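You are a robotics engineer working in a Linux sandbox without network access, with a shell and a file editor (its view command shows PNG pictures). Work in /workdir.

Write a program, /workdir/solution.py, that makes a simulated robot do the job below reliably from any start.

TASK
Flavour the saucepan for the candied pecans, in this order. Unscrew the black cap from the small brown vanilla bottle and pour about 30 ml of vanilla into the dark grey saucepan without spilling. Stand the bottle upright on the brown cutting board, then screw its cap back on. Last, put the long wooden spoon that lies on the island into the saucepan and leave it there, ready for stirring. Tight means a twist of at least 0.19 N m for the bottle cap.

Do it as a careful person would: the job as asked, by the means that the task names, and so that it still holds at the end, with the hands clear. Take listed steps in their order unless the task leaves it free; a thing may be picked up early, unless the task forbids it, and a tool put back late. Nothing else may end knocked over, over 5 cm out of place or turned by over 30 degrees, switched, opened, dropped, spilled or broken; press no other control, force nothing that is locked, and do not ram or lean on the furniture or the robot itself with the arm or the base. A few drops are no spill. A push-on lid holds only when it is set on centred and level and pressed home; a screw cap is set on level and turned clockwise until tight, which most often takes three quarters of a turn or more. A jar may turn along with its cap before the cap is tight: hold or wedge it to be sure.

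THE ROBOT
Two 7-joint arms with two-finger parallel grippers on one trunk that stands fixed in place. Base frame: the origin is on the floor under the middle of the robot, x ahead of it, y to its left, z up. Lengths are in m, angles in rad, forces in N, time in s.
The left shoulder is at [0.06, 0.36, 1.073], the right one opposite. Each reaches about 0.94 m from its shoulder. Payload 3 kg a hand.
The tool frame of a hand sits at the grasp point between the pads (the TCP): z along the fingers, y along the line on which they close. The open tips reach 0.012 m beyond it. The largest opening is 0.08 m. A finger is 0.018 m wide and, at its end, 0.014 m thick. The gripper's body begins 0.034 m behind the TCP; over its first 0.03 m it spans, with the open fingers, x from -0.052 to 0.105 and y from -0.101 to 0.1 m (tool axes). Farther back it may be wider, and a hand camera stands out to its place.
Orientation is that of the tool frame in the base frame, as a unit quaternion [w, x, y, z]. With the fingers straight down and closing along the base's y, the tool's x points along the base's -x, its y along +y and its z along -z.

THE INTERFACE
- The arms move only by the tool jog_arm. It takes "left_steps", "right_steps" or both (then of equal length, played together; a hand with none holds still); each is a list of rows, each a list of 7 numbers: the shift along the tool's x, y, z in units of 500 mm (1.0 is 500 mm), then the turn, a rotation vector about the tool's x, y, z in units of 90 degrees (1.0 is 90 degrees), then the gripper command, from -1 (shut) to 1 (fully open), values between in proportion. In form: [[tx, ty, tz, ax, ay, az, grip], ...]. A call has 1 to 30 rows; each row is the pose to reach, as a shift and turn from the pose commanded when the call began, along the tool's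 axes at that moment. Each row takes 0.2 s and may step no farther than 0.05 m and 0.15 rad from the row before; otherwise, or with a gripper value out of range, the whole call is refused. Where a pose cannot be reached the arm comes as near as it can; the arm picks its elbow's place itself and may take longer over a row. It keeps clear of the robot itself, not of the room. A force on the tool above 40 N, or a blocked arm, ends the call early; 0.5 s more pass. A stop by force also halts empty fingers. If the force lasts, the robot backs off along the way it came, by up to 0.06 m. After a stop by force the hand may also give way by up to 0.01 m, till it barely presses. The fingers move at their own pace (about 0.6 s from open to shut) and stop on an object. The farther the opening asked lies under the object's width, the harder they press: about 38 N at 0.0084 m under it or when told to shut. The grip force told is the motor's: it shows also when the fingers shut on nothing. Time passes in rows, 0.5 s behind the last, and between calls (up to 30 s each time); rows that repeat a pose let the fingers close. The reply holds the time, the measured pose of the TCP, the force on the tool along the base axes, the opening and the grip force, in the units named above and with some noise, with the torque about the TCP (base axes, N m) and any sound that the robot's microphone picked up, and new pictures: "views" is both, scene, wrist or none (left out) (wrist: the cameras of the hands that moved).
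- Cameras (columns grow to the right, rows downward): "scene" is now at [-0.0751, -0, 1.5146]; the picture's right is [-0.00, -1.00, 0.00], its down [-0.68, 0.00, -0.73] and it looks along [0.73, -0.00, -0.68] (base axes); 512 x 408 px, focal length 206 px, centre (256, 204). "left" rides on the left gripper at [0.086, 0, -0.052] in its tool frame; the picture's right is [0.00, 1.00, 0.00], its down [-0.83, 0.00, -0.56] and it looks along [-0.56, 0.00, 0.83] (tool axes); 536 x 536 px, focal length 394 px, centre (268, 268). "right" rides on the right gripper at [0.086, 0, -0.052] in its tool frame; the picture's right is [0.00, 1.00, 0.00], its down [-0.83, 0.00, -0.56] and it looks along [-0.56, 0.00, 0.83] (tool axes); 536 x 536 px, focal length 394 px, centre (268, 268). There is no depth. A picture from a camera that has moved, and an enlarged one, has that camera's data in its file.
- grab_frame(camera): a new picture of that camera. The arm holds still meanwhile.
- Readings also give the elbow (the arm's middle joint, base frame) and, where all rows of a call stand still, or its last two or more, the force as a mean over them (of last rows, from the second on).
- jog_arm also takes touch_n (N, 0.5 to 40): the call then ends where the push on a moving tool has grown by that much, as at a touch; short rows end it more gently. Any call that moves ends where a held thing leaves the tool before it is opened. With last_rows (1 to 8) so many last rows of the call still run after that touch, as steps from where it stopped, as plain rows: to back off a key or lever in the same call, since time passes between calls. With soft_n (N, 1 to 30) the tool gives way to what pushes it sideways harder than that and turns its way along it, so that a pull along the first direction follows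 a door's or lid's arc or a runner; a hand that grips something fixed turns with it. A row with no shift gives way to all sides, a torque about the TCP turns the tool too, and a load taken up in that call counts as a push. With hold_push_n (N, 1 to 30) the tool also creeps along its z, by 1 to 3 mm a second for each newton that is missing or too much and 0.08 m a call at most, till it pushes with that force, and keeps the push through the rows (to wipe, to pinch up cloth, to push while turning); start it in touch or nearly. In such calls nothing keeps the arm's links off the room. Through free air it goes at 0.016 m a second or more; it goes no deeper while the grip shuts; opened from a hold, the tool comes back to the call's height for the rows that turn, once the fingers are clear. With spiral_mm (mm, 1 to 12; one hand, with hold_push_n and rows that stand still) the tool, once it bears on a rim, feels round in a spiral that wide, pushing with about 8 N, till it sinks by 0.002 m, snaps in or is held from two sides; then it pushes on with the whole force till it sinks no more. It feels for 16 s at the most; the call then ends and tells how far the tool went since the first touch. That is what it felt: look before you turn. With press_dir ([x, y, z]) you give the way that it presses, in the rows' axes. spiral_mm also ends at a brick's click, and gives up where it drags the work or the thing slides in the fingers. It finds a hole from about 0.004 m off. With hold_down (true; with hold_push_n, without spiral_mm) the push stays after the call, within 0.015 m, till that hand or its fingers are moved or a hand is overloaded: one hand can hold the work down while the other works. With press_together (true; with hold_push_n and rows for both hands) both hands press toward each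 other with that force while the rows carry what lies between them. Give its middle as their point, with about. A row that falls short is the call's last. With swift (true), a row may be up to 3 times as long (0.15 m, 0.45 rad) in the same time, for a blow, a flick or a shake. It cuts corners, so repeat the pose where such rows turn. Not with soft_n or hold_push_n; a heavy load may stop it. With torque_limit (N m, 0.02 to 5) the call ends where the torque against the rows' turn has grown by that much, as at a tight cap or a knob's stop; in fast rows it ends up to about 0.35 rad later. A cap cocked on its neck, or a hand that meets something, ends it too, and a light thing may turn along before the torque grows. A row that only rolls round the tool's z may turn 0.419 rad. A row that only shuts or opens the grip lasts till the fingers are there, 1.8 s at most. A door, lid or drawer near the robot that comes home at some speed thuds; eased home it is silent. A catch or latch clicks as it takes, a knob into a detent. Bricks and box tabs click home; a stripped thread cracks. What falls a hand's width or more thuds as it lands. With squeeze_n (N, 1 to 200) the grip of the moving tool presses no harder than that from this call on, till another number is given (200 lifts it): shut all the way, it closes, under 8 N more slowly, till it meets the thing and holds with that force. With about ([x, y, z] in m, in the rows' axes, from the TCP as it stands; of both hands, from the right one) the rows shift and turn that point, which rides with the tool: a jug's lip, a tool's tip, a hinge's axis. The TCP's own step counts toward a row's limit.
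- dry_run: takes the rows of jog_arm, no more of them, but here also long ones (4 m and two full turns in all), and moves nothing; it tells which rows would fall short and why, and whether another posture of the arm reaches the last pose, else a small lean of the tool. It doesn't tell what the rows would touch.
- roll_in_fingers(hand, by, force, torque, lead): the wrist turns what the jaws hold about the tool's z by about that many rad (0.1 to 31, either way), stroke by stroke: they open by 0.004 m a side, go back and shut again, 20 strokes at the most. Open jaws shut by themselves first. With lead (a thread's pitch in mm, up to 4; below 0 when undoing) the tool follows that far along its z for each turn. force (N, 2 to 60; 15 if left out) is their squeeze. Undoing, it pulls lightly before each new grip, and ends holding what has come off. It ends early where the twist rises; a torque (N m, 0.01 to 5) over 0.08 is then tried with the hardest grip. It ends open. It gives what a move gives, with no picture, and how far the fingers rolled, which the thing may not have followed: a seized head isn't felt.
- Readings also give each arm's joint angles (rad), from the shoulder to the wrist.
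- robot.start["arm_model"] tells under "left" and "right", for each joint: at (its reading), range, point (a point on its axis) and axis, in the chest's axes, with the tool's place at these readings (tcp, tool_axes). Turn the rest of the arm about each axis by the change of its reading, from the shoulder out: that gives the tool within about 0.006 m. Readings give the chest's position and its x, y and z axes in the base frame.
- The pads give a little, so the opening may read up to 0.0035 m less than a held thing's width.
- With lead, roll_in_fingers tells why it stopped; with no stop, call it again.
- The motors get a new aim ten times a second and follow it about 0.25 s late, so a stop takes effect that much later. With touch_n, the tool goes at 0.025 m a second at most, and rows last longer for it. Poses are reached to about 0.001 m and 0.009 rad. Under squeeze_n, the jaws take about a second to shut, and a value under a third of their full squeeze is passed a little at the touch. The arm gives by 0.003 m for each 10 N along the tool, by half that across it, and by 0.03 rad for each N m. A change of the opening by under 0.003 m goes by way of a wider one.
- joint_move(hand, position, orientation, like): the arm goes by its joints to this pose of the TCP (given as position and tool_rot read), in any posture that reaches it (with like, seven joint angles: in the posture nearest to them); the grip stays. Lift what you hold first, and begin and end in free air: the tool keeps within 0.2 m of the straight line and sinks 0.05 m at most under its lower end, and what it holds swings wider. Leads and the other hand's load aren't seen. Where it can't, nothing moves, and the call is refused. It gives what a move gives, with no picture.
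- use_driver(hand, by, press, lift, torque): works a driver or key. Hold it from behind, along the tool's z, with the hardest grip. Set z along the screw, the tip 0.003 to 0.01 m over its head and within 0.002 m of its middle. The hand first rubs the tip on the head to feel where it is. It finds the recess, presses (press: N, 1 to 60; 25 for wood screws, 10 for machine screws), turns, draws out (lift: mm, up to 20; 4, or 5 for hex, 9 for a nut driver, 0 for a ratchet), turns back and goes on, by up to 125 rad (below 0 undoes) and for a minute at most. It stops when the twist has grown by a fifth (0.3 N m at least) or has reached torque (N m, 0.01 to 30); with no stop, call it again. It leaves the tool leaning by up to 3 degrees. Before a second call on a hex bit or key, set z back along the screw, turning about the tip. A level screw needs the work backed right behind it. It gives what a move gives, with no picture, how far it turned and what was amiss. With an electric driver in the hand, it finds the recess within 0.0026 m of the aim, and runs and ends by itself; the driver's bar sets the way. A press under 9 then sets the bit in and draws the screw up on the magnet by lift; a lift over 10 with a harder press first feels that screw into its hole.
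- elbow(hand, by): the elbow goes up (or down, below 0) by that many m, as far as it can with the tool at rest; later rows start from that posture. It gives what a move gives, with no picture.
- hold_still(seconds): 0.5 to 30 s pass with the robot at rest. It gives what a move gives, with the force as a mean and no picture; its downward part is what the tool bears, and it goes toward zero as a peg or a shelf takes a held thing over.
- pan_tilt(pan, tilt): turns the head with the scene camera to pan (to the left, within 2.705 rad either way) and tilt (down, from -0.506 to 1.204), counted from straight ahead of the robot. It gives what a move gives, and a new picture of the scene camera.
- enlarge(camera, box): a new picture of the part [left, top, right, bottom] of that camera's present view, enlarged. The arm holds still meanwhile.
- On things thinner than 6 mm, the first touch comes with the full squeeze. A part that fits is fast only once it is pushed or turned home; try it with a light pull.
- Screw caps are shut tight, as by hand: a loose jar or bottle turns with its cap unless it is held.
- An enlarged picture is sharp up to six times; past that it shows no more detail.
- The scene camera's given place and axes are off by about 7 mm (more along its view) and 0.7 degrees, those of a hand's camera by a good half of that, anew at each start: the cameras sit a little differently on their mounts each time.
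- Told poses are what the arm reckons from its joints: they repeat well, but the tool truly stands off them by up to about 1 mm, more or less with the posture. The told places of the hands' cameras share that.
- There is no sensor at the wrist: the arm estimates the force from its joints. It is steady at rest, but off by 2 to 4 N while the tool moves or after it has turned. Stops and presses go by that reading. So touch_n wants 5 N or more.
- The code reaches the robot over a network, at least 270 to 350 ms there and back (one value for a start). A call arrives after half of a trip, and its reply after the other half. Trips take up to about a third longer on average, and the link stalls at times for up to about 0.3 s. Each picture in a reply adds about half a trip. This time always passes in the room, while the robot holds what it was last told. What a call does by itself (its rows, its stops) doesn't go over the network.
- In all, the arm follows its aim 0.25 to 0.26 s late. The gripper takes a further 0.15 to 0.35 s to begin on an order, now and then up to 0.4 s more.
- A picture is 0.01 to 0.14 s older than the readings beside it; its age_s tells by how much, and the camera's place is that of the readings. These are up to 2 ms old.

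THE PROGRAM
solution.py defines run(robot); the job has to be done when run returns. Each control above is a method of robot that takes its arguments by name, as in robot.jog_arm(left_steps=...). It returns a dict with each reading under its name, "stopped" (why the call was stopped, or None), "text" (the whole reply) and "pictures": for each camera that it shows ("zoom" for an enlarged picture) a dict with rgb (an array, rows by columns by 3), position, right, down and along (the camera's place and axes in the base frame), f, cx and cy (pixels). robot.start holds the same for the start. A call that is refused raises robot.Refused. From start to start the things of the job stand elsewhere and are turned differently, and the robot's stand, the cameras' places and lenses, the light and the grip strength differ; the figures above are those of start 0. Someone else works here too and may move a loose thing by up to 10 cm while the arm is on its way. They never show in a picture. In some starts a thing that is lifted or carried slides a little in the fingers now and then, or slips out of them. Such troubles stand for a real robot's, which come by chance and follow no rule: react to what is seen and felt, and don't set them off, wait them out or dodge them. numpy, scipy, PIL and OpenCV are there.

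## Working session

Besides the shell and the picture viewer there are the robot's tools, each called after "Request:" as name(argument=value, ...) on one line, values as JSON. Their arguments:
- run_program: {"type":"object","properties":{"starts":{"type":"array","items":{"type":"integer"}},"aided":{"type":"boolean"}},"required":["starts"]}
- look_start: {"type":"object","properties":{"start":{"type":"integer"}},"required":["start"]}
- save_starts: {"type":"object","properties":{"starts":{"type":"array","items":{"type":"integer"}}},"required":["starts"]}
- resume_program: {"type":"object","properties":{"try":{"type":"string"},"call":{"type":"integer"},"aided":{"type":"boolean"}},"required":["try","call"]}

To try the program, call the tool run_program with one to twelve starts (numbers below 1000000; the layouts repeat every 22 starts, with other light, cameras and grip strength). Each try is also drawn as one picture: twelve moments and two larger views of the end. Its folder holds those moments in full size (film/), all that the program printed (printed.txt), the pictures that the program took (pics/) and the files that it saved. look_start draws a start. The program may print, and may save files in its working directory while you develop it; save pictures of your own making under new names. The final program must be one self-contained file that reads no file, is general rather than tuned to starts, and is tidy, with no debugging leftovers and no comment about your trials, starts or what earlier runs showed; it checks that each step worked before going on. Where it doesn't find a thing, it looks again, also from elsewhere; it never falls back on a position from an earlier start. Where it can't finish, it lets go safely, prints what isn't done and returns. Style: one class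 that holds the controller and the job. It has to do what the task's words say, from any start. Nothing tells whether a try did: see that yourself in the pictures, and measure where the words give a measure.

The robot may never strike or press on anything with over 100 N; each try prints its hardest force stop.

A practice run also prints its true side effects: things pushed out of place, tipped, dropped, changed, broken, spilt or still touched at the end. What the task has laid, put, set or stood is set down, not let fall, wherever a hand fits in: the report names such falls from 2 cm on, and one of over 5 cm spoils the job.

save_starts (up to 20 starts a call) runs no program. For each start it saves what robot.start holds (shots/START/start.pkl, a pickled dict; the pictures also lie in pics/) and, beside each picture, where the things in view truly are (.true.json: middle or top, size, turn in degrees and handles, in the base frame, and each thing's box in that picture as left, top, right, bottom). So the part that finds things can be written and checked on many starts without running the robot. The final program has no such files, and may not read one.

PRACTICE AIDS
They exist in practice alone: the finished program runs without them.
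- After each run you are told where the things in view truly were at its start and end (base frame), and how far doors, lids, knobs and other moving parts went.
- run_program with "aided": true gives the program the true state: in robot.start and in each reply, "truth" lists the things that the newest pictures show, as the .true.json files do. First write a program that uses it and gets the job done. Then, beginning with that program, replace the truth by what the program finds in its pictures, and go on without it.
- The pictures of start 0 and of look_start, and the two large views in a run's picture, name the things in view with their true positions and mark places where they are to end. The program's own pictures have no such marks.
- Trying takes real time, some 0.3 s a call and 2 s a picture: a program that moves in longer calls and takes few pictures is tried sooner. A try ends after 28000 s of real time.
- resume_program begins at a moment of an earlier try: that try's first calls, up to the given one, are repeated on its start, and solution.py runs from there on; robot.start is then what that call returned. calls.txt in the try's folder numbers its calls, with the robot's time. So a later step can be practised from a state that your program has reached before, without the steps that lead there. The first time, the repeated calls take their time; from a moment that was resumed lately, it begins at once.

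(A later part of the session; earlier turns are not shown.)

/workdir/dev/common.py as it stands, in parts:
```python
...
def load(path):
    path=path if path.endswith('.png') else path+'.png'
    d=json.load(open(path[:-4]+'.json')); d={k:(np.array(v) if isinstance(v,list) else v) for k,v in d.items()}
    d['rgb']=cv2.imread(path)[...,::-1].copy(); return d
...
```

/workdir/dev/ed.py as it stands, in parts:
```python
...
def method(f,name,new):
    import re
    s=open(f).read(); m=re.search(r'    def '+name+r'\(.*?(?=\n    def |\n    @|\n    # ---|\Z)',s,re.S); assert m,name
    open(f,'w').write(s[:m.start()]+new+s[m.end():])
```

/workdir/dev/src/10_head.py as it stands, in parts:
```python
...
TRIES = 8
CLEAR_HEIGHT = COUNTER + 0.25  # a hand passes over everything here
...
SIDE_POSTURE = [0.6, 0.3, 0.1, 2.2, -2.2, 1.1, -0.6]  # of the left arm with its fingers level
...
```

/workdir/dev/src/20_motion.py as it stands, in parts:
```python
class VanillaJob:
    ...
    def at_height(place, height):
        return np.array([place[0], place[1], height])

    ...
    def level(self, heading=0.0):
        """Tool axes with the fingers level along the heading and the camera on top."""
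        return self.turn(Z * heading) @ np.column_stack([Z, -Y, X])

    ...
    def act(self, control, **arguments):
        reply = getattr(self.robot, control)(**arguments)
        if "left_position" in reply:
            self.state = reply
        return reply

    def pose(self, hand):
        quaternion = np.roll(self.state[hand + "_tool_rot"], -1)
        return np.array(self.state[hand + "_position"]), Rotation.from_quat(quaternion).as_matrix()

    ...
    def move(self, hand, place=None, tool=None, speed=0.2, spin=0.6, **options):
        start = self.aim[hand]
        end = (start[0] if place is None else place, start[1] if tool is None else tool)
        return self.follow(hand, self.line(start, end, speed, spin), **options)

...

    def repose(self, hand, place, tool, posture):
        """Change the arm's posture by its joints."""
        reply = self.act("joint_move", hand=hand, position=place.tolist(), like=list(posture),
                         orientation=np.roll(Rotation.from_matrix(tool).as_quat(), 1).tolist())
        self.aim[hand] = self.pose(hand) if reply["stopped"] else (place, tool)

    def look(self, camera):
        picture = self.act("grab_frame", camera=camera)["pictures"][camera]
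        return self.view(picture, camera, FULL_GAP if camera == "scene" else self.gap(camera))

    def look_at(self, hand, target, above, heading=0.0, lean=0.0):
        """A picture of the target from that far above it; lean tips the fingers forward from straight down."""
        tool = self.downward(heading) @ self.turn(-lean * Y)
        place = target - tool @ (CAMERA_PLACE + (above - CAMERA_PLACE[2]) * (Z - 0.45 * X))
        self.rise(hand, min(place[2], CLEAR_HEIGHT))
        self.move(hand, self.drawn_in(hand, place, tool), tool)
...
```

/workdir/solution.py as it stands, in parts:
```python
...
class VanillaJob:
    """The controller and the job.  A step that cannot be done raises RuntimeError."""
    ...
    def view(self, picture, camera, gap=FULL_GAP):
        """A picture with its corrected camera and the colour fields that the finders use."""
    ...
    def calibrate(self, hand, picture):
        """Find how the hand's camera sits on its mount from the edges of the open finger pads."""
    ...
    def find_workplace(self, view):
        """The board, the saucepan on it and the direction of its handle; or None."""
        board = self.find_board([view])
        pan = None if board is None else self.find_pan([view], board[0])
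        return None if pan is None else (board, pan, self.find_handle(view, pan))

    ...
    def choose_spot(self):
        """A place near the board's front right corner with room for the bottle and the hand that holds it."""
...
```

View /tmp/a.png

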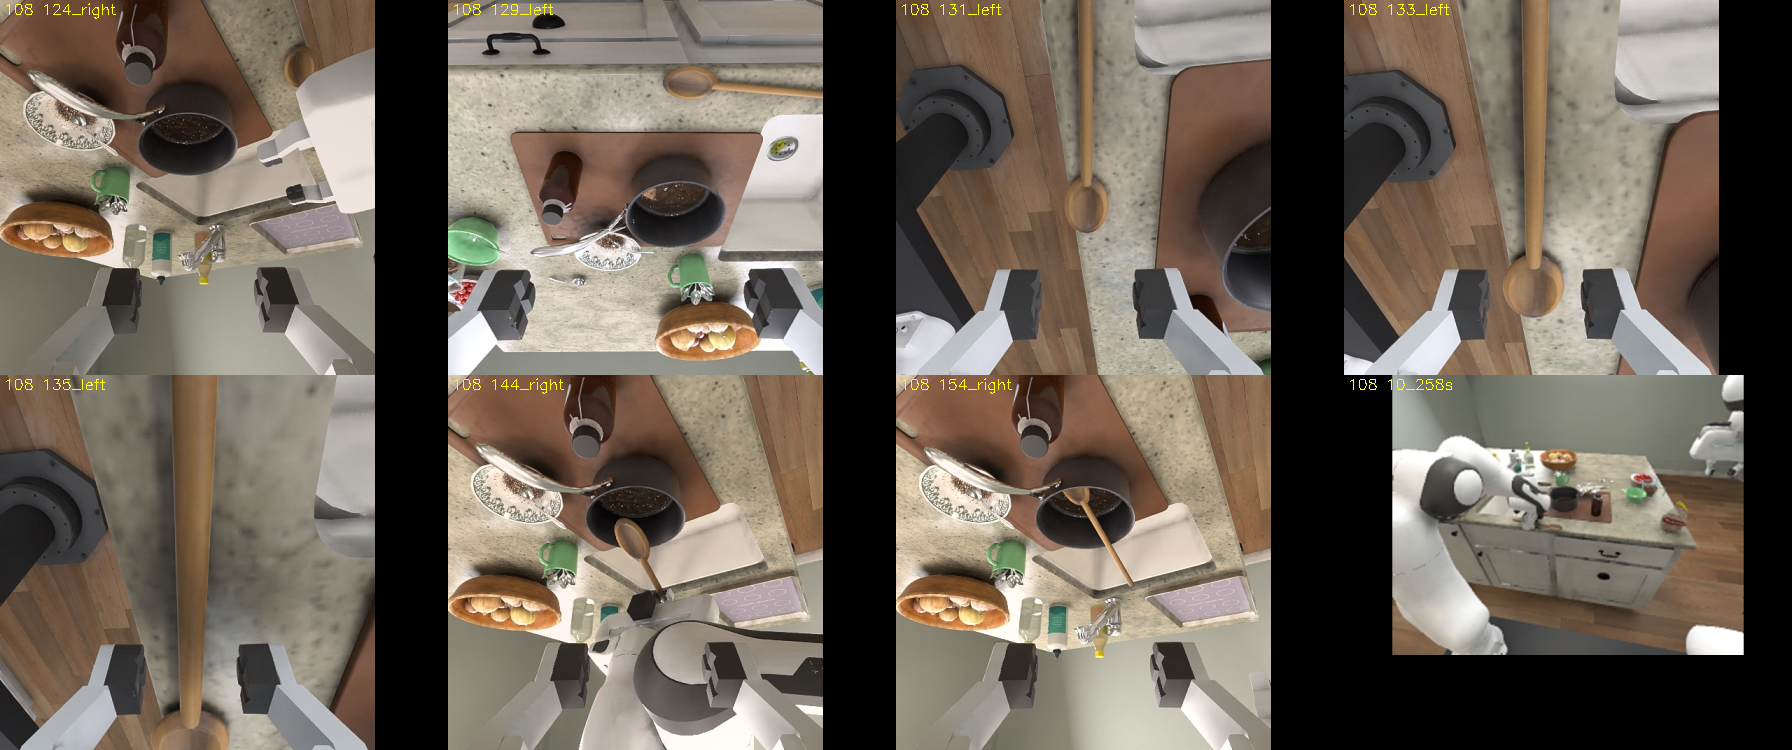

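Request:
run_program(starts=[110,111,112,113,114,115,116,117,118,119,120,121])

```text
start 110: the program ran to its end; ended at 283 s after 124 calls; force stops 0; side effects: none; picture: runs/033_start110/film.png
truly, at the start (base frame, m): vanilla bottle middle [0.687, -0.226, 0.982], turned -179.0 degrees; saucepan middle [0.798, 0.039, 0.988], turned -80.0 degrees; cutting board top [0.822, 0.056, 0.921], turned 90.0 degrees; wooden spoon middle [0.6, 0.139, 0.921], turned -85.0 degrees; bottle cap middle [0.687, -0.226, 1.044], turned -179.0 degrees; bag of pecans middle [0.66, -0.465, 0.97]
truly, at the end (base frame, m): vanilla bottle middle [0.72, -0.073, 0.988], turned -180.0 degrees; saucepan middle [0.798, 0.039, 0.988], turned -80.0 degrees; cutting board top [0.822, 0.056, 0.921], turned 90.0 degrees; wooden spoon middle [0.782, 0.182, 0.996], turned -90.0 degrees; bottle cap middle [0.72, -0.073, 1.05], turned -124.0 degrees
truly, parts that move: island top drawer slides from 0 (shut) to 390 (open) mm: 0 at the start, 0 to 0 on the way, 0 at the end

start 111: the program ran to its end; ended at 296 s after 124 calls; force stops 0; side effects: none; picture: runs/033_start111/film.png
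truly, at the start (base frame, m): vanilla bottle middle [0.733, -0.29, 0.982], turned 4.0 degrees; saucepan middle [0.748, 0.139, 0.988], turned -80.0 degrees; cutting board top [0.772, 0.156, 0.921], turned 90.0 degrees; wooden spoon middle [0.538, 0.113, 0.921], turned -81.0 degrees; bottle cap middle [0.733, -0.29, 1.044], turned 4.0 degrees; bag of pecans middle [0.61, -0.365, 0.97]
truly, at the end (base frame, m): vanilla bottle middle [0.674, 0.028, 0.988], turned 2.0 degrees; saucepan middle [0.747, 0.141, 0.988], turned -82.0 degrees; cutting board top [0.772, 0.156, 0.921], turned 90.0 degrees; wooden spoon middle [0.728, 0.278, 0.993], turned -78.0 degrees; bottle cap middle [0.674, 0.028, 1.05], turned 61.0 degrees
truly, parts that move: island top drawer slides from 0 (shut) to 390 (open) mm: 0 at the start, 0 to 0 on the way, 0 at the end

start 112: the program ran to its end; ended at 296 s after 126 calls; force stops 0; side effects: none; picture: runs/033_start112/film.png
truly, at the start (base frame, m): vanilla bottle middle [0.637, -0.217, 0.982], turned 120.0 degrees; saucepan middle [0.748, 0.139, 0.988], turned -80.0 degrees; cutting board top [0.772, 0.156, 0.921], turned 90.0 degrees; wooden spoon middle [0.55, 0.18, 0.921], turned 90.0 degrees; bottle cap middle [0.637, -0.217, 1.044], turned 120.0 degrees; bag of pecans middle [0.61, -0.365, 0.97]
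truly, at the end (base frame, m): vanilla bottle middle [0.671, 0.026, 0.988], turned 112.0 degrees; saucepan middle [0.748, 0.139, 0.988], turned -80.0 degrees; cutting board top [0.772, 0.156, 0.921], turned 90.0 degrees; wooden spoon middle [0.68, 0.215, 0.995], turned 15.0 degrees; bottle cap middle [0.671, 0.026, 1.05], turned 175.0 degrees
truly, parts that move: island top drawer slides from 0 (shut) to 390 (open) mm: 0 at the start, 0 to 0 on the way, 0 at the end

start 113: the program ran to its end; ended at 287 s after 126 calls; force stops 0; side effects: none; picture: runs/033_start113/film.png
truly, at the start (base frame, m): vanilla bottle middle [0.53, -0.287, 0.982], turned -70.0 degrees; saucepan middle [0.698, 0.089, 0.988], turned -80.0 degrees; cutting board top [0.722, 0.106, 0.921], turned 90.0 degrees; wooden spoon middle [0.479, 0.231, 0.921], turned -94.0 degrees; bottle cap middle [0.53, -0.287, 1.044], turned -70.0 degrees; bag of pecans middle [0.56, -0.415, 0.97]; cutting board middle [0.722, 0.106, 0.918], turned 89.0 degrees
truly, at the end (base frame, m): vanilla bottle middle [0.625, -0.025, 0.988], turned -72.0 degrees; saucepan middle [0.698, 0.089, 0.988], turned -80.0 degrees; cutting board top [0.722, 0.106, 0.921], turned 90.0 degrees; wooden spoon middle [0.683, 0.231, 0.995], turned -90.0 degrees; bottle cap middle [0.625, -0.025, 1.05], turned -15.0 degrees
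truly, parts that move: island top drawer slides from 0 (shut) to 390 (open) mm: 0 at the start, 0 to 0 on the way, 0 at the end

start 114: the program ran to its end; ended at 293 s after 124 calls; force stops 0; side effects: none; picture: runs/033_start114/film.png
truly, at the start (base frame, m): vanilla bottle middle [0.598, -0.192, 0.982], turned 84.0 degrees; saucepan middle [0.748, 0.139, 0.988], turned -80.0 degrees; cutting board top [0.772, 0.156, 0.921], turned 90.0 degrees; wooden spoon middle [0.546, 0.205, 0.921], turned -78.0 degrees; bottle cap middle [0.598, -0.192, 1.044], turned 84.0 degrees; bag of pecans middle [0.61, -0.365, 0.97]
truly, at the end (base frame, m): vanilla bottle middle [0.67, 0.029, 0.988], turned 80.0 degrees; saucepan middle [0.748, 0.139, 0.988], turned -80.0 degrees; cutting board top [0.772, 0.156, 0.921], turned 90.0 degrees; wooden spoon middle [0.719, 0.28, 0.995], turned -75.0 degrees; bottle cap middle [0.67, 0.029, 1.05], turned 137.0 degrees
truly, parts that move: island top drawer slides from 0 (shut) to 390 (open) mm: 0 at the start, 0 to 0 on the way, 0 at the end

start 115: the program ran to its end; ended at 287 s after 125 calls; force stops 0; side effects: none; picture: runs/033_start115/film.png
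truly, at the start (base frame, m): vanilla bottle middle [0.708, -0.226, 0.982], turned 159.0 degrees; saucepan middle [0.748, 0.089, 0.988], turned -80.0 degrees; cutting board top [0.772, 0.106, 0.921], turned 90.0 degrees; wooden spoon middle [0.554, 0.117, 0.921], turned 83.0 degrees; bottle cap middle [0.708, -0.226, 1.044], turned 159.0 degrees; bag of pecans middle [0.61, -0.415, 0.97]
truly, at the end (base frame, m): vanilla bottle middle [0.67, -0.025, 0.988], turned 154.0 degrees; saucepan middle [0.747, 0.089, 0.988], turned -80.0 degrees; cutting board top [0.772, 0.106, 0.921], turned 90.0 degrees; wooden spoon middle [0.683, 0.167, 0.993], turned 13.0 degrees; bottle cap middle [0.67, -0.025, 1.05], turned -145.0 degrees
truly, parts that move: island top drawer slides from 0 (shut) to 390 (open) mm: 0 at the start, 0 to 0 on the way, 0 at the end

start 116: the program ran to its end; ended at 319 s after 138 calls; force stops 0; side effects: none; picture: runs/033_start116/film.png
truly, at the start (base frame, m): vanilla bottle middle [0.536, -0.238, 0.982], turned 68.0 degrees; saucepan middle [0.748, 0.039, 0.988], turned -80.0 degrees; cutting board top [0.772, 0.056, 0.921], turned 90.0 degrees; wooden spoon middle [0.55, 0.08, 0.921], turned 90.0 degrees; bottle cap middle [0.536, -0.238, 1.044], turned 68.0 degrees; bag of pecans middle [0.61, -0.465, 0.97]
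truly, at the end (base frame, m): vanilla bottle middle [0.668, -0.075, 0.988], turned 69.0 degrees; saucepan middle [0.748, 0.039, 0.988], turned -80.0 degrees; cutting board top [0.772, 0.056, 0.921], turned 90.0 degrees; wooden spoon middle [0.677, 0.112, 0.996], turned 15.0 degrees; bottle cap middle [0.668, -0.075, 1.05], turned 125.0 degrees
truly, parts that move: island top drawer slides from 0 (shut) to 390 (open) mm: 0 at the start, 0 to 0 on the way, 0 at the end

start 117: the program ran to its end; ended at 292 s after 128 calls; force stops 0; side effects: none; picture: runs/033_start117/film.png
truly, at the start (base frame, m): vanilla bottle middle [0.747, -0.241, 0.982], turned 93.0 degrees; saucepan middle [0.798, 0.089, 0.988], turned -80.0 degrees; cutting board top [0.822, 0.106, 0.921], turned 90.0 degrees; wooden spoon middle [0.579, 0.048, 0.921], turned 90.0 degrees; bottle cap middle [0.747, -0.241, 1.044], turned 93.0 degrees
truly, at the end (base frame, m): vanilla bottle middle [0.728, -0.024, 0.988], turned 79.0 degrees; saucepan middle [0.798, 0.09, 0.988], turned -81.0 degrees; cutting board top [0.822, 0.106, 0.921], turned 90.0 degrees; wooden spoon middle [0.778, 0.227, 0.993], turned -77.0 degrees; bottle cap middle [0.728, -0.024, 1.05], turned 149.0 degrees
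truly, parts that move: island top drawer slides from 0 (shut) to 390 (open) mm: 0 at the start, 0 to 0 on the way, 0 at the end

start 118: the program ran to its end; ended at 7 s after 4 calls; force stops 0; side effects: none; picture: runs/033_start118/film.png
truly, at the start (base frame, m): vanilla bottle middle [0.698, -0.15, 0.982], turned 142.0 degrees; saucepan middle [0.798, 0.139, 0.988], turned -80.0 degrees; cutting board top [0.822, 0.156, 0.921], turned 90.0 degrees; wooden spoon middle [0.593, 0.223, 0.921], turned 88.0 degrees; bottle cap middle [0.698, -0.15, 1.044], turned 142.0 degrees; bag of pecans middle [0.66, -0.365, 0.97]
truly, at the end (base frame, m): vanilla bottle middle [0.698, -0.15, 0.982], turned 142.0 degrees; saucepan middle [0.798, 0.139, 0.988], turned -80.0 degrees; cutting board top [0.822, 0.156, 0.921], turned 90.0 degrees; wooden spoon middle [0.593, 0.223, 0.921], turned 88.0 degrees; bottle cap middle [0.698, -0.15, 1.044], turned 142.0 degrees; bag of pecans middle [0.66, -0.365, 0.97]; cutting board middle [0.822, 0.156, 0.918], turned 89.0 degrees
Stopped: it found no way there; nothing moved. Not done: fetching the bottle, unscrewing the cap, pouring the vanilla, standing the bottle on the board, screwing the cap on, putting the spoon into the saucepan.

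start 119: the program ran to its end; ended at 296 s after 131 calls; force stops 0; side effects: none; picture: runs/033_start119/film.png
truly, at the start (base frame, m): vanilla bottle middle [0.543, -0.182, 0.982], turned 168.0 degrees; saucepan middle [0.548, 0.089, 0.988], turned -80.0 degrees; cutting board top [0.572, 0.106, 0.921], turned 90.0 degrees; wooden spoon middle [0.34, 0.072, 0.921], turned 95.0 degrees; bottle cap middle [0.543, -0.182, 1.044], turned 168.0 degrees; small green bowl middle [0.656, -0.263, 0.949], turned 90.0 degrees; sugar spoon middle [0.656, -0.235, 0.962], turned -88.0 degrees; bag of pecans middle [0.41, -0.415, 0.97]; glass measuring cup middle [0.736, -0.392, 0.961], turned 58.0 degrees
truly, at the end (base frame, m): vanilla bottle middle [0.471, -0.028, 0.988], turned 170.0 degrees; saucepan middle [0.548, 0.089, 0.988], turned -80.0 degrees; cutting board top [0.572, 0.106, 0.921], turned 90.0 degrees; wooden spoon middle [0.48, 0.163, 0.995], turned 15.0 degrees; bottle cap middle [0.471, -0.028, 1.05], turned -134.0 degrees
truly, parts that move: island top drawer slides from 0 (shut) to 390 (open) mm: 0 at the start, 0 to 0 on the way, 0 at the end

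start 120: the program ran to its end; ended at 296 s after 125 calls; force stops 0; side effects: none; picture: runs/033_start120/film.png
truly, at the start (base frame, m): vanilla bottle middle [0.591, -0.11, 0.982], turned -98.0 degrees; saucepan middle [0.748, 0.139, 0.988], turned -80.0 degrees; cutting board top [0.772, 0.156, 0.921], turned 90.0 degrees; wooden spoon middle [0.529, 0.26, 0.921], turned 94.0 degrees; bottle cap middle [0.591, -0.11, 1.044], turned -98.0 degrees; bag of pecans middle [0.61, -0.365, 0.97]
truly, at the end (base frame, m): vanilla bottle middle [0.669, 0.027, 0.988], turned -100.0 degrees; saucepan middle [0.748, 0.139, 0.988], turned -80.0 degrees; cutting board top [0.772, 0.156, 0.921], turned 90.0 degrees; wooden spoon middle [0.771, 0.189, 0.995], turned 135.0 degrees; bottle cap middle [0.669, 0.027, 1.05], turned -43.0 degrees
truly, parts that move: island top drawer slides from 0 (shut) to 390 (open) mm: 0 at the start, 0 to 0 on the way, 0 at the end

start 121: the program ran to its end; ended at 334 s after 152 calls; force stops 0; side effects: none; picture: runs/033_start121/film.png
truly, at the start (base frame, m): vanilla bottle middle [0.665, -0.176, 0.982], turned 2.0 degrees; saucepan middle [0.798, 0.089, 0.988], turned -80.0 degrees; cutting board top [0.822, 0.106, 0.921], turned 90.0 degrees; wooden spoon middle [0.6, 0.13, 0.921], turned 90.0 degrees; bottle cap middle [0.665, -0.176, 1.044], turned 2.0 degrees; bag of pecans middle [0.66, -0.415, 0.97]
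truly, at the end (base frame, m): vanilla bottle middle [0.722, -0.021, 0.988], turned 0.0 degrees; saucepan middle [0.798, 0.089, 0.988], turned -80.0 degrees; cutting board top [0.822, 0.106, 0.921], turned 90.0 degrees; wooden spoon middle [0.722, 0.166, 0.998], turned 14.0 degrees; bottle cap middle [0.722, -0.021, 1.05], turned 59.0 degrees
truly, parts that move: island top drawer slides from 0 (shut) to 390 (open) mm: 0 at the start, 0 to 0 on the way, 0 at the end
```

View /workdir/runs/033_start118/film.png

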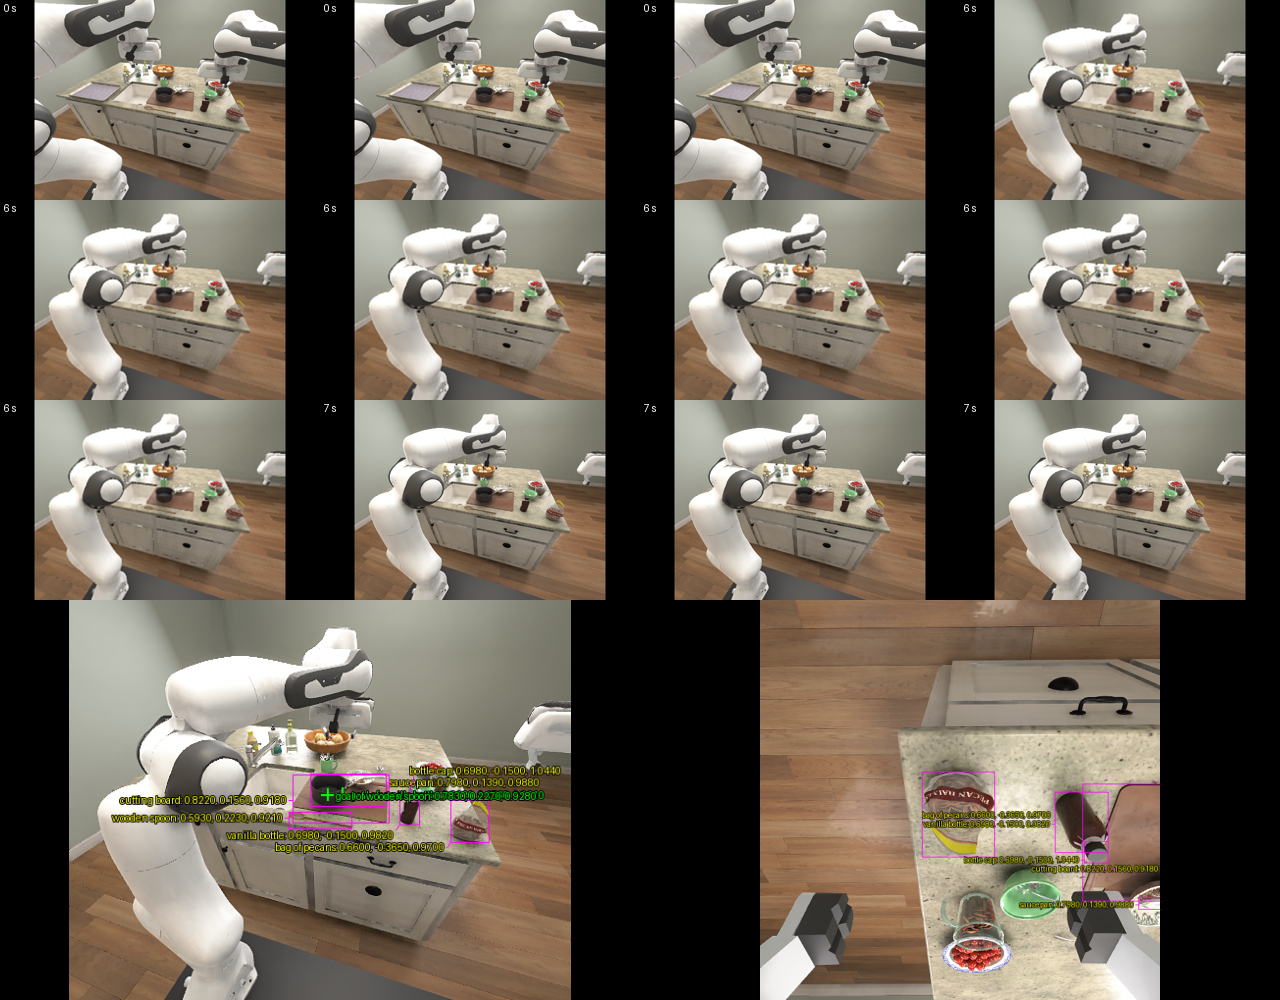

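```bash
cd /workdir/dev; cat ../runs/033_start118/calls.txt; ls; cat build; grep -h joint_move ../runs/031_*/dev.txt | cut -c1-330 | head -8; cat harness.py 2>/dev/null | head -90; cat x4.py
```

```text
1 2.5 s jog_arm
2 5.6 s jog_arm
3 6.0 s grab_frame
base0.py
build
cal.py
common.py
ed.py
ends.py
ev
harness.py
kin.py
margins.py
mos
old_40_job.py.txt
onset.py
pans.py
pours.py
puddle.py
q.py
q2.py
q3.py
replay.py
s1.py
show
slide.py
src
sum
t1.py
t2.py
t3.py
x1.py
x2.py
x3.py
x4.py
x5.py
#!/bin/bash
cd /workdir/dev
if [ "$1" = final ]; then cat src/*.py | grep -v 'self\.note(' > ../solution.py; else cat src/*.py harness.py "$@" > ../solution.py; fi
python3 -m py_compile ../solution.py && rm -rf ../__pycache__; date
[4] t=9.4 w=11(+3.9) joint_move {'hand': 'left'} p=[0.5534, 0.1229, 1.165] gap=0.08 F=[0.5, 4.2, 4.0] Tz=-0.25 q=[0.469, -0.305, 0.098, 2.512, -2.32, 0.81, -0.606]
[102] t=245.5 w=943(+2.6) joint_move {'hand': 'left'} p=[0.5347, 0.2548, 1.2853] gap=0.08 F=[-2.5, -4.6, -5.1] Tz=-0.17 q=[0.199, -0.204, 0.017, 1.747, 0.002, 1.599, 0.213]
[4] t=10.0 w=15(+5.6) joint_move {'hand': 'left'} p=[0.5514, 0.1753, 1.1655] gap=0.08 F=[0.1, -1.7, 0.1] Tz=0.67 q=[0.454, -0.389, 0.0, 2.581, -2.449, 0.749, -0.548]
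[120] t=292.7 w=1663(+28.3) joint_move {'hand': 'left'} p=[0.5333, 0.3064, 1.2846] gap=0.08 F=[0.9, 2.6, 0.2] Tz=-0.22 q=[0.073, -0.237, 0.033, 1.784, 0.012, 1.592, 0.105]
[4] t=9.9 w=12(+5.2) joint_move {'hand': 'left'} p=[0.5523, 0.1771, 1.1646] gap=0.08 F=[-1.1, -3.9, 3.7] Tz=0.78 q=[0.456, -0.389, -0.007, 2.583, -2.454, 0.749, -0.543]
[100] t=242.2 w=1509(+29.5) joint_move {'hand': 'left'} p=[0.5341, 0.307, 1.2846] gap=0.0796 F=[1.6, 6.2, -3.6] Tz=-0.36 q=[0.054, -0.232, 0.051, 1.777, 0.009, 1.599, 0.105]
[4] t=9.9 w=13(+5.4) joint_move {'hand': 'left'} p=[0.5493, 0.1265, 1.165] gap=0.08 F=[-1.8, -1.2, 2.5] Tz=-0.23 q=[0.483, -0.321, 0.082, 2.529, -2.321, 0.81, -0.606]
[113] t=269.0 w=1642(+29.2) joint_move {'hand': 'left'} p=[0.5322, 0.2568, 1.285] gap=0.08 F=[0.8, -1.2, -0.9] Tz=0.41 q=[0.157, -0.213, 0.049, 1.758, 0.01, 1.597, 0.208]


import time, pickle
np.set_printoptions(precision=4, suppress=True, linewidth=200)
OUT = None
def out(*a):
    global OUT
    OUT = OUT or open('dev.txt', 'w')
    print(*a, file=OUT, flush=True)
class Dev(VanillaJob):
    n = 0; truth = {}; t0 = time.time(); log = []
    def act(self, control, **a):
        t = time.time()
        r = super().act(control, **a); self.n += 1
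        for th in r.get("truth", [])[::-1]: self.truth[th["name"]] = th
        hand = a.get("hand") or ("left" if "left_steps" in a else "right" if "right_steps" in a else None)
        extra = [l for l in r["text"].split("\n") if not l.startswith(("left_", "right_", "chest", "head", "clock", "left joints", "right joints", "taken"))]
        s = f"[{self.n}] t={self.state['clock']} w={time.time()-self.t0:.0f}(+{time.time()-t:.1f}) {control} { {k:(v if 'steps' not in k else len(v)) for k,v in a.items() if k not in ('position','orientation','like')} }"
        if hand and "left_position" in r: s += f" p={r[hand+'_position']} gap={r[hand+'_finger_gap']} F={r[hand+'_wrist_force']} Tz={r[hand+'_ft_torque'][2]} q={r[hand+'_joint angles']}"
        out(s, *extra)
        if r.get("pictures"):
            self.log.append(dict(n=self.n, cams={c: {k: v for k, v in p.items() if k != "rgb"} for c, p in r["pictures"].items()}, truth=r.get("truth"), aim=dict(self.aim), mount=dict(self.mount), state={k: v for k, v in self.state.items() if k not in ("pictures", "text", "arm_model")}, step=getattr(self, "stepname", ""), known={k: getattr(self, k) for k in ("pan", "bottle", "board", "spot", "handle") if hasattr(self, k)}))
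            pickle.dump(self.log, open("log.pkl", "wb"))
            if r.get("truth"): out("      true:", " | ".join(f"{t['name'].split()[-1]} {t['centre']} y{t['yaw']:.0f} t{t['tilt']}" for t in r["truth"] if t["name"] in ("vanilla bottle", "bottle cap", "saucepan", "wooden spoon")))
        return r
    def note(self, name, *a):
        if name == "STEP": self.stepname = a[0]
        err = ""
        T = self.truth
        try:
            if name == "pan":
                t = T["saucepan"]; y = np.radians(t["yaw"]); ref = np.array(t["centre"][:2]) - 0.0885 * np.array([np.cos(y), np.sin(y)])
            elif name in ("bottle", "hanging"): ref = np.array(T["vanilla bottle"]["centre"]) - [0, 0, 0.067]
            elif name == "fallen": ref = np.array(T["vanilla bottle"]["centre"])
            elif name == "neck": ref = np.array(T["vanilla bottle"]["centre"]) + [0, 0, 0.067]
            elif name == "cap": ref = np.array(T["bottle cap"]["centre"]) + [0, 0, 0.0085]
            elif name == "spoon": ref = np.array(T["wooden spoon"]["centre"])
            err = "ERR " + str(((a[0][:len(ref)] - ref) * 1000).round(1))
        except (KeyError, UnboundLocalError): pass
        out("   #", name, *[np.round(x, 4) if isinstance(x, (float, np.floating, list)) else x for x in a], err)
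JOB = Dev
def run(robot):
    job = JOB(robot)
    for th in robot.start.get("truth", [])[::-1]: job.truth[th["name"]] = th
    job.run()
class T(Dev):
    """Lays the bottle down on its side, to try the righting."""
    done = False
    def carry_bottle(self):
        if self.done: return super().carry_bottle()
        self.done = True
        rng = np.random.default_rng(int(self.robot.start["left_position"][0] * 1e4))
        p = self.aim["right"][0]
        q = self.at_height(self.spot + [rng.uniform(-0.04, 0.0), rng.uniform(-0.16, -0.02), 0], p[2] + 0.03)
        self.move("right", p + 0.03 * Z, speed=0.06); self.move("right", q, speed=0.06)
        a = rng.uniform(-np.pi, np.pi); axis = np.array([np.cos(a), np.sin(a), 0])
        self.move("right", self.ground(q) + 0.125 * Z, self.turn(0.75 * axis) @ self.downward(), speed=0.06)
        return False
    def lower(self, hand, height):
        if abs(height - COUNTER - CAP_GRIP) > 1e-6: super().lower(hand, height)
    def open_bottle(self): raise RuntimeError("enough")
JOB = T
```

```bash
cd /workdir/dev; cat kin.py; grep -h -B3 joint_move ../runs/031_start4[6-8]/dev.txt | grep -v '#\|true' | cut -c1-260 | head -14; grep -h joint_move ../runs/0[23]*/dev.txt | awk '{print $1,$2}' | grep '^\[4\]' | sort | uniq -c | sort -k3 | tail -30 | tr '\n' ';'
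```

```text
from common import *
from base0 import *
from scipy.optimize import least_squares
M=start(0)['arm_model']; CH=np.array([0,0,1.0731])
def fk(h,q):
    m=M[h]; R=np.eye(3); t=np.zeros(3); pts=[];axs=[]
    for a,p,x,qq in zip(m['at'],m['point'],m['axis'],q):
        p=np.array(p);x=np.array(x);x=x/np.linalg.norm(x)
        pts.append(R@p+t+CH);axs.append(R@x)
        Q=rot(x*(qq-a)); t=t+R@(p-Q@p); R=R@Q
    return R@np.array(m['tcp'])+t+CH, R@np.array(m['tool_axes']).T, np.array(pts), np.array(axs)
def side(yaw,pitch=0):
    return rz(yaw)@ry(pitch)@np.array([[0,0,1],[0,-1,0],[1,0,0.]])
def ik(h,p,R,q7,seed):
    rg=np.array(M[h]['range'])[:6]
    def f(q):
        a,b,_,_=fk(h,[*q,q7]); return np.r_[a-p,0.3*Rot.from_matrix(b@R.T).as_rotvec()]
    r=least_squares(f,np.clip(seed[:6],rg[:,0]+.01,rg[:,1]-.01),bounds=(rg[:,0],rg[:,1]),max_nfev=60)
    return np.r_[r.x,q7],np.linalg.norm(r.fun)
if __name__=='__main__':
    np.set_printoptions(precision=2,suppress=True,linewidth=150)
    rng=np.random.default_rng(0)
    for p,yaw in (([0.72,-0.06,0.98],-0.3),([0.47,0,0.98],-0.3),([0.6,-0.15,0.98],-0.5),([0.74,0.22,1.06],0),([0.5,0.27,1.06],0)):
        print(p,yaw)
        for q7 in (-1.5,-1.1,-0.7,-0.3,0.1,0.7):
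            S=[]
            for k in range(6):
                q,e=ik('left',np.array(p),side(yaw),q7,np.array([rng.uniform(-1,1),rng.uniform(-.5,1),rng.uniform(-1,1),2.2,rng.choice([-2,2]),0.8]))
                if e<1e-3 and not any(np.abs(q-s).max()<.05 for s in S): S.append(q)
            for q in S:
                _,_,P,A=fk('left',q); print('   ',q,'elbow',P[3],'wrist',P[4])
[4] t=10.0 w=15(+5.6) joint_move {'hand': 'left'} p=[0.5514, 0.1753, 1.1655] gap=0.08 F=[0.1, -1.7, 0.1] Tz=0.67 q=[0.454, -0.389, 0.0, 2.581, -2.449, 0.749, -0.548]
--
[119] t=288.4 w=1634(+22.3) jog_arm {'right_steps': 12} p=[0.4577, -0.3589, 1.3231] gap=0.0455 F=[1.8, 0.6, -1.1] Tz=0.1 q=[-0.058, -0.438, 0.042, 1.868, 0.021, 1.71, -0.012]
[120] t=292.7 w=1663(+28.3) joint_move {'hand': 'left'} p=[0.5333, 0.3064, 1.2846] gap=0.08 F=[0.9, 2.6, 0.2] Tz=-0.22 q=[0.073, -0.237, 0.033, 1.784, 0.012, 1.592, 0.105]
--
[4] t=9.9 w=12(+5.2) joint_move {'hand': 'left'} p=[0.5523, 0.1771, 1.1646] gap=0.08 F=[-1.1, -3.9, 3.7] Tz=0.78 q=[0.456, -0.389, -0.007, 2.583, -2.454, 0.749, -0.543]
--
[99] t=237.8 w=1480(+24.8) jog_arm {'right_steps': 12} p=[0.4578, -0.3594, 1.322] gap=0.0445 F=[-2.7, 1.2, -1.7] Tz=0.01 q=[-0.124, -0.443, 0.089, 1.873, 0.04, 1.705, -0.033]
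[100] t=242.2 w=1509(+29.5) joint_move {'hand': 'left'} p=[0.5341, 0.307, 1.2846] gap=0.0796 F=[1.6, 6.2, -3.6] Tz=-0.36 q=[0.054, -0.232, 0.051, 1.777, 0.009, 1.599, 0.105]
      1 [4] t=10.0;      1 [4] t=10.1;      1 [4] t=10.2;      2 [4] t=10.5;      1 [4] t=10.8;      1 [4] t=10.9;      1 [4] t=8.8;      1 [4] t=9.1;      2 [4] t=9.3;      4 [4] t=9.4;      2 [4] t=9.5;      1 [4] t=9.6;      3 [4] t=9.7;      5 [4] t=9.8;      2 [4] t=9.9;
```

```bash
cd /workdir/dev; grep -h "^\[[24]\]" ../runs/0*_start{8,30,52}/dev.txt | cut -c1-260 | tail -8; cat > x6.py <<'EOF'
class T(Dev):
    def fetch_bottle(self):
        waiting = self.at_height(self.spot + [-0.12, 0.15, 0], CLEAR_HEIGHT)
        print("at", self.state["left_position"], self.state["left_joint angles"], "goal", waiting)
        home, q0 = self.aim["left"], self.state["left_joint angles"]
        for name, d in (("same", 0 * Z), ("same", 0 * Z), ("x-1mm", -0.001 * X), ("x-1", -0.01 * X), ("z+3", 0.03 * Z), ("x-5", -0.05 * X), ("y+5", 0.05 * Y)):
            t = self.state["clock"]
            try:
                self.repose("left", waiting + d, self.level(), SIDE_POSTURE)
                print(name, "ok", round(self.state["clock"] - t, 1), self.state["left_joint angles"])
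            except self.robot.Refused as e:
                print(name, "refused", e); continue
            try:
                self.repose("left", *home, q0); print("   back", self.state["left_joint angles"])
            except self.robot.Refused as e:
                print("   back refused"); break
        raise RuntimeError("enough")
JOB = T
EOF
./build x6.py
```

```text
[2] t=3.0 w=4(+1.2) grab_frame {'camera': 'left'}
[4] t=7.8 w=7(+2.2) jog_arm {'left_steps': 28} p=[0.5183, 0.0626, 1.228] gap=0.0799 F=[-2.3, 0.9, -2.1] Tz=-0.14 q=[0.271, -0.075, 0.478, 1.813, -0.539, 1.435, 0.267] left hand out of reach, approached as far as the arm can: row 7 (row 7: the arm would meet th
[2] t=5.5 w=4(+1.9) jog_arm {'left_steps': 9} p=[0.4734, -0.0005, 1.2924] gap=0.0799 F=[-0.8, 0.1, -0.1] Tz=0.07 q=[0.265, -0.087, 0.459, 1.62, -0.059, 1.492, 0.728]
[4] t=10.9 w=9(+2.9) joint_move {'hand': 'left'} p=[0.5828, 0.1858, 1.1648] gap=0.0799 F=[-5.1, -1.4, -4.2] Tz=0.02 q=[0.396, -0.309, 0.0, 2.501, -2.517, 0.721, -0.496]
[2] t=5.3 w=4(+2.0) jog_arm {'left_steps': 9} p=[0.4741, -0.0002, 1.2932] gap=0.0799 F=[-0.4, -0.6, 0.0] Tz=0.04 q=[0.265, -0.089, 0.457, 1.62, -0.058, 1.491, 0.73]
[4] t=10.5 w=8(+2.9) joint_move {'hand': 'left'} p=[0.5817, 0.1667, 1.1654] gap=0.0799 F=[-5.1, -1.4, -3.4] Tz=0.01 q=[0.424, -0.29, 0.016, 2.485, -2.459, 0.744, -0.534]
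[2] t=4.5 w=6(+2.8) jog_arm {'left_steps': 6} p=[0.6478, 0.1555, 1.2932] gap=0.0801 F=[0.5, 0.4, -0.7] Tz=-0.01 q=[0.202, 0.155, 0.171, 1.337, -0.082, 1.511, 0.372]
[4] t=9.4 w=12(+4.7) joint_move {'hand': 'left'} p=[0.5957, 0.1551, 1.1649] gap=0.0801 F=[2.6, -1.6, 1.1] Tz=0.14 q=[0.433, -0.236, 0.021, 2.438, -2.45, 0.763, -0.539]
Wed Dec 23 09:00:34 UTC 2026
```

Request:
run_program(starts=[118], aided=true)

```text
start 118: the program ran to its end; ended at 66 s after 17 calls; force stops 0; side effects: none; picture: runs/034_start118/film.png
truly, at the start (base frame, m): vanilla bottle middle [0.698, -0.15, 0.982], turned 142.0 degrees; saucepan middle [0.798, 0.139, 0.988], turned -80.0 degrees; cutting board top [0.822, 0.156, 0.921], turned 90.0 degrees; wooden spoon middle [0.593, 0.223, 0.921], turned 88.0 degrees; bottle cap middle [0.698, -0.15, 1.044], turned 142.0 degrees; bag of pecans middle [0.66, -0.365, 0.97]
truly, at the end (base frame, m): vanilla bottle middle [0.698, -0.15, 0.982], turned 142.0 degrees; saucepan middle [0.798, 0.139, 0.988], turned -80.0 degrees; cutting board top [0.822, 0.156, 0.921], turned 90.0 degrees; wooden spoon middle [0.593, 0.223, 0.921], turned 88.0 degrees; bottle cap middle [0.698, -0.15, 1.044], turned 142.0 degrees; bag of pecans middle [0.66, -0.365, 0.97]; cutting board middle [0.822, 0.156, 0.918], turned 89.0 degrees
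at [0.64, 0.1563, 1.2927] [0.173, 0.129, 0.201, 1.374, -0.079, 1.503, 0.37] goal [0.5893 0.167  1.165 ]
same ok 5.1 [0.421, -0.267, 0.012, 2.466, -2.48, 0.749, -0.515]
   back [0.187, 0.126, 0.185, 1.381, -0.079, 1.501, 0.374]
same ok 4.2 [0.417, -0.269, 0.016, 2.466, -2.473, 0.742, -0.52]
   back [0.195, 0.127, 0.175, 1.375, -0.075, 1.504, 0.365]
x-1mm ok 4.2 [0.4, -0.271, 0.033, 2.468, -2.468, 0.744, -0.522]
   back [0.188, 0.126, 0.183, 1.377, -0.082, 1.501, 0.37]
x-1 ok 4.3 [0.426, -0.297, 0.017, 2.496, -2.461, 0.75, -0.531]
   back [0.199, 0.124, 0.169, 1.379, -0.072, 1.499, 0.365]
z+3 ok 4.2 [0.405, -0.309, 0.014, 2.429, -2.44, 0.679, -0.578]
   back [0.178, 0.127, 0.195, 1.377, -0.077, 1.503, 0.368]
x-5 ok 4.1 [0.45, -0.414, 0.038, 2.606, -2.403, 0.764, -0.562]
   back [0.171, 0.124, 0.199, 1.381, -0.075, 1.497, 0.368]
y+5 ok 4.4 [0.379, -0.325, -0.056, 2.508, -2.611, 0.689, -0.445]
   back [0.253, 0.124, 0.11, 1.379, -0.07, 1.499, 0.367]
Stopped: enough. Not done: fetching the bottle, unscrewing the cap, pouring the vanilla, standing the bottle on the board, screwing the cap on, putting the spoon into the saucepan.
```

```bash
cd /workdir/dev; cat > r118.py <<'EOF'
import sys,glob,cv2,numpy as np
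sys.path.insert(0,'/workdir/runs/033_start118')
from common import mosaic,load
import solution as S
np.set_printoptions(precision=4,suppress=True)
for d in ('/workdir/runs/033_start118','/workdir/runs/034_start118'):
    job=S.VanillaJob.__new__(S.VanillaJob); job.mount={}
    for h in S.HANDS: job.calibrate(h,load(d+'/pics/000_'+h))
    fs=sorted(glob.glob(d+'/pics/*_left.png')); print(fs, job.mount)
    v=job.view(load(fs[1]),'left')
    job.board,job.pan,job.handle=job.find_workplace(v)
    print(v['tool'][0],job.board[0],job.pan,job.handle,job.choose_spot())
EOF
python3 r118.py; grep -h "^\[[0-9]*\].*joint_move" ../runs/034_start118/dev.txt | cut -c1-60
```

```text
['/workdir/runs/033_start118/pics/000_left.png', '/workdir/runs/033_start118/pics/004_left.png'] {'left': array([-0.0001,  0.0004,  0.0013,  0.0069]), 'right': array([ 0.0001, -0.0016, -0.004 ,  0.0048])}
[0.6406 0.1564 1.2931] [0.8191 0.1568 0.921 ] [0.7816 0.2278 0.921 ] [ 0.2419 -0.9703  0.    ] [0.7091 0.0168 0.921 ]
['/workdir/runs/034_start118/pics/000_left.png', '/workdir/runs/034_start118/pics/004_left.png'] {'left': array([-0.0001,  0.0004,  0.0013,  0.0069]), 'right': array([ 0.0001, -0.0016, -0.004 ,  0.0048])}
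[0.641  0.1567 1.2925] [0.8193 0.157  0.921 ] [0.7818 0.228  0.921 ] [ 0.2419 -0.9703  0.    ] [0.7093 0.017  0.921 ]
[4] t=10.7 w=8(+2.7) joint_move {'hand': 'left'} p=[0.5896, 
[5] t=15.0 w=11(+2.7) joint_move {'hand': 'left'} p=[0.6394,
[6] t=19.2 w=14(+2.9) joint_move {'hand': 'left'} p=[0.589, 
[7] t=23.5 w=17(+2.7) joint_move {'hand': 'left'} p=[0.6397,
[8] t=27.7 w=19(+2.5) joint_move {'hand': 'left'} p=[0.5884,
[9] t=31.9 w=22(+3.1) joint_move {'hand': 'left'} p=[0.6399,
[10] t=36.2 w=25(+2.8) joint_move {'hand': 'left'} p=[0.5788
[11] t=40.5 w=28(+3.4) joint_move {'hand': 'left'} p=[0.64, 
[12] t=44.7 w=32(+3.7) joint_move {'hand': 'left'} p=[0.5893
[13] t=48.9 w=35(+3.1) joint_move {'hand': 'left'} p=[0.64, 
[14] t=53.0 w=38(+3.0) joint_move {'hand': 'left'} p=[0.5393
[15] t=57.2 w=42(+3.5) joint_move {'hand': 'left'} p=[0.6399
[16] t=61.6 w=45(+3.1) joint_move {'hand': 'left'} p=[0.589,
[17] t=66.2 w=48(+3.1) joint_move {'hand': 'left'} p=[0.6402
```

```bash
cd /workdir/dev; cat ed.py | head -30; grep -n -A7 "def repose" src/20_motion.py; PYTHONPATH=. python3 - <<'EOF'
from ed import *
method(M,'repose','''    def repose(self, hand, place, tool, posture):
        """Change the arm's posture by its joints.  Where no way is found, it starts and ends a little higher."""
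        orientation = np.roll(Rotation.from_matrix(tool).as_quat(), 1).tolist()
        for attempt in range(TRIES):
            goal = place + 0.01 * attempt * Z
            try:
                reply = self.act("joint_move", hand=hand, position=goal.tolist(), orientation=orientation,
                                 like=list(posture))
            except self.robot.Refused:
                self.move(hand, self.aim[hand][0] + 0.01 * (Z - X))
            else:
                self.aim[hand] = self.pose(hand) if reply["stopped"] else (goal, tool)
                return
        raise RuntimeError(f"the {hand} arm finds no way into its working posture")
''')
EOF
grep -n -A20 "def repose" src/20_motion.py
cat > x6.py <<'EOF'
class T(Dev):
    def run(self):
        print("at", self.state["left_position"], self.state["left_joint angles"])
        home, q0 = self.aim["left"], self.state["left_joint angles"]
        for k in range(12):
            n = self.n
            self.repose("left", np.array([0.5891, 0.1668, CLEAR_HEIGHT]), self.level(), SIDE_POSTURE)
            m = self.n
            self.repose("left", *home, q0)
            print(m - n, self.n - m, end="; ")
JOB = T
EOF
./build x6.py
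```

```text
H,M,V,J='src/10_head.py','src/20_motion.py','src/30_vision.py','src/40_job.py'
def sub(f,a,b):
    s=open(f).read(); assert s.count(a)==1,(f,a,s.count(a)); open(f,'w').write(s.replace(a,b))
def method(f,name,new):
    import re
    s=open(f).read(); m=re.search(r'    def '+name+r'\(.*?(?=\n    def |\n    @|\n    # ---|\Z)',s,re.S); assert m,name
    open(f,'w').write(s[:m.start()]+new+s[m.end():])
135:    def repose(self, hand, place, tool, posture):
136-        """Change the arm's posture by its joints."""
137-        reply = self.act("joint_move", hand=hand, position=place.tolist(), like=list(posture),
138-                         orientation=np.roll(Rotation.from_matrix(tool).as_quat(), 1).tolist())
139-        self.aim[hand] = self.pose(hand) if reply["stopped"] else (place, tool)
140-
141-    def look(self, camera):
142-        picture = self.act("grab_frame", camera=camera)["pictures"][camera]
135:    def repose(self, hand, place, tool, posture):
136-        """Change the arm's posture by its joints.  Where no way is found, it starts and ends a little higher."""
137-        orientation = np.roll(Rotation.from_matrix(tool).as_quat(), 1).tolist()
138-        for attempt in range(TRIES):
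139-            goal = place + 0.01 * attempt * Z
140-            try:
141-                reply = self.act("joint_move", hand=hand, position=goal.tolist(), orientation=orientation,
142-                                 like=list(posture))
143-            except self.robot.Refused:
144-                self.move(hand, self.aim[hand][0] + 0.01 * (Z - X))
145-            else:
146-                self.aim[hand] = self.pose(hand) if reply["stopped"] else (goal, tool)
147-                return
148-        raise RuntimeError(f"the {hand} arm finds no way into its working posture")
149-
150-    def look(self, camera):
151-        picture = self.act("grab_frame", camera=camera)["pictures"][camera]
152-        return self.view(picture, camera, FULL_GAP if camera == "scene" else self.gap(camera))
153-
154-    def look_at(self, hand, target, above, heading=0.0, lean=0.0):
155-        """A picture of the target from that far above it; lean tips the fingers forward from straight down."""
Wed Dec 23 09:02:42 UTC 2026
```

Request:
resume_program(try="033_start118", call=3, aided=true)

```text
start 118: the program ran to its end; ended at 110 s after 26 calls; force stops 0; side effects: none; picture: runs/035_start118/film.png
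truly, at the start (base frame, m): vanilla bottle middle [0.698, -0.15, 0.982], turned 142.0 degrees; saucepan middle [0.798, 0.139, 0.988], turned -80.0 degrees; cutting board top [0.822, 0.156, 0.921], turned 90.0 degrees; wooden spoon middle [0.593, 0.223, 0.921], turned 88.0 degrees; bottle cap middle [0.698, -0.15, 1.044], turned 142.0 degrees; bag of pecans middle [0.66, -0.365, 0.97]
truly, at the end (base frame, m): vanilla bottle middle [0.698, -0.15, 0.982], turned 142.0 degrees; saucepan middle [0.798, 0.139, 0.988], turned -80.0 degrees; cutting board top [0.822, 0.156, 0.921], turned 90.0 degrees; wooden spoon middle [0.593, 0.223, 0.921], turned 88.0 degrees; bottle cap middle [0.698, -0.15, 1.044], turned 142.0 degrees; bag of pecans middle [0.66, -0.365, 0.97]; cutting board middle [0.822, 0.156, 0.918], turned 89.0 degrees
at [0.6397, 0.1564, 1.2933] [0.173, 0.129, 0.201, 1.372, -0.079, 1.506, 0.37]
1 1; 1 1; 1 1; 1 1; 1 1; 1 1; 2 1; 1 1; 1 1; 1 1; 1 1; 1 1;
```

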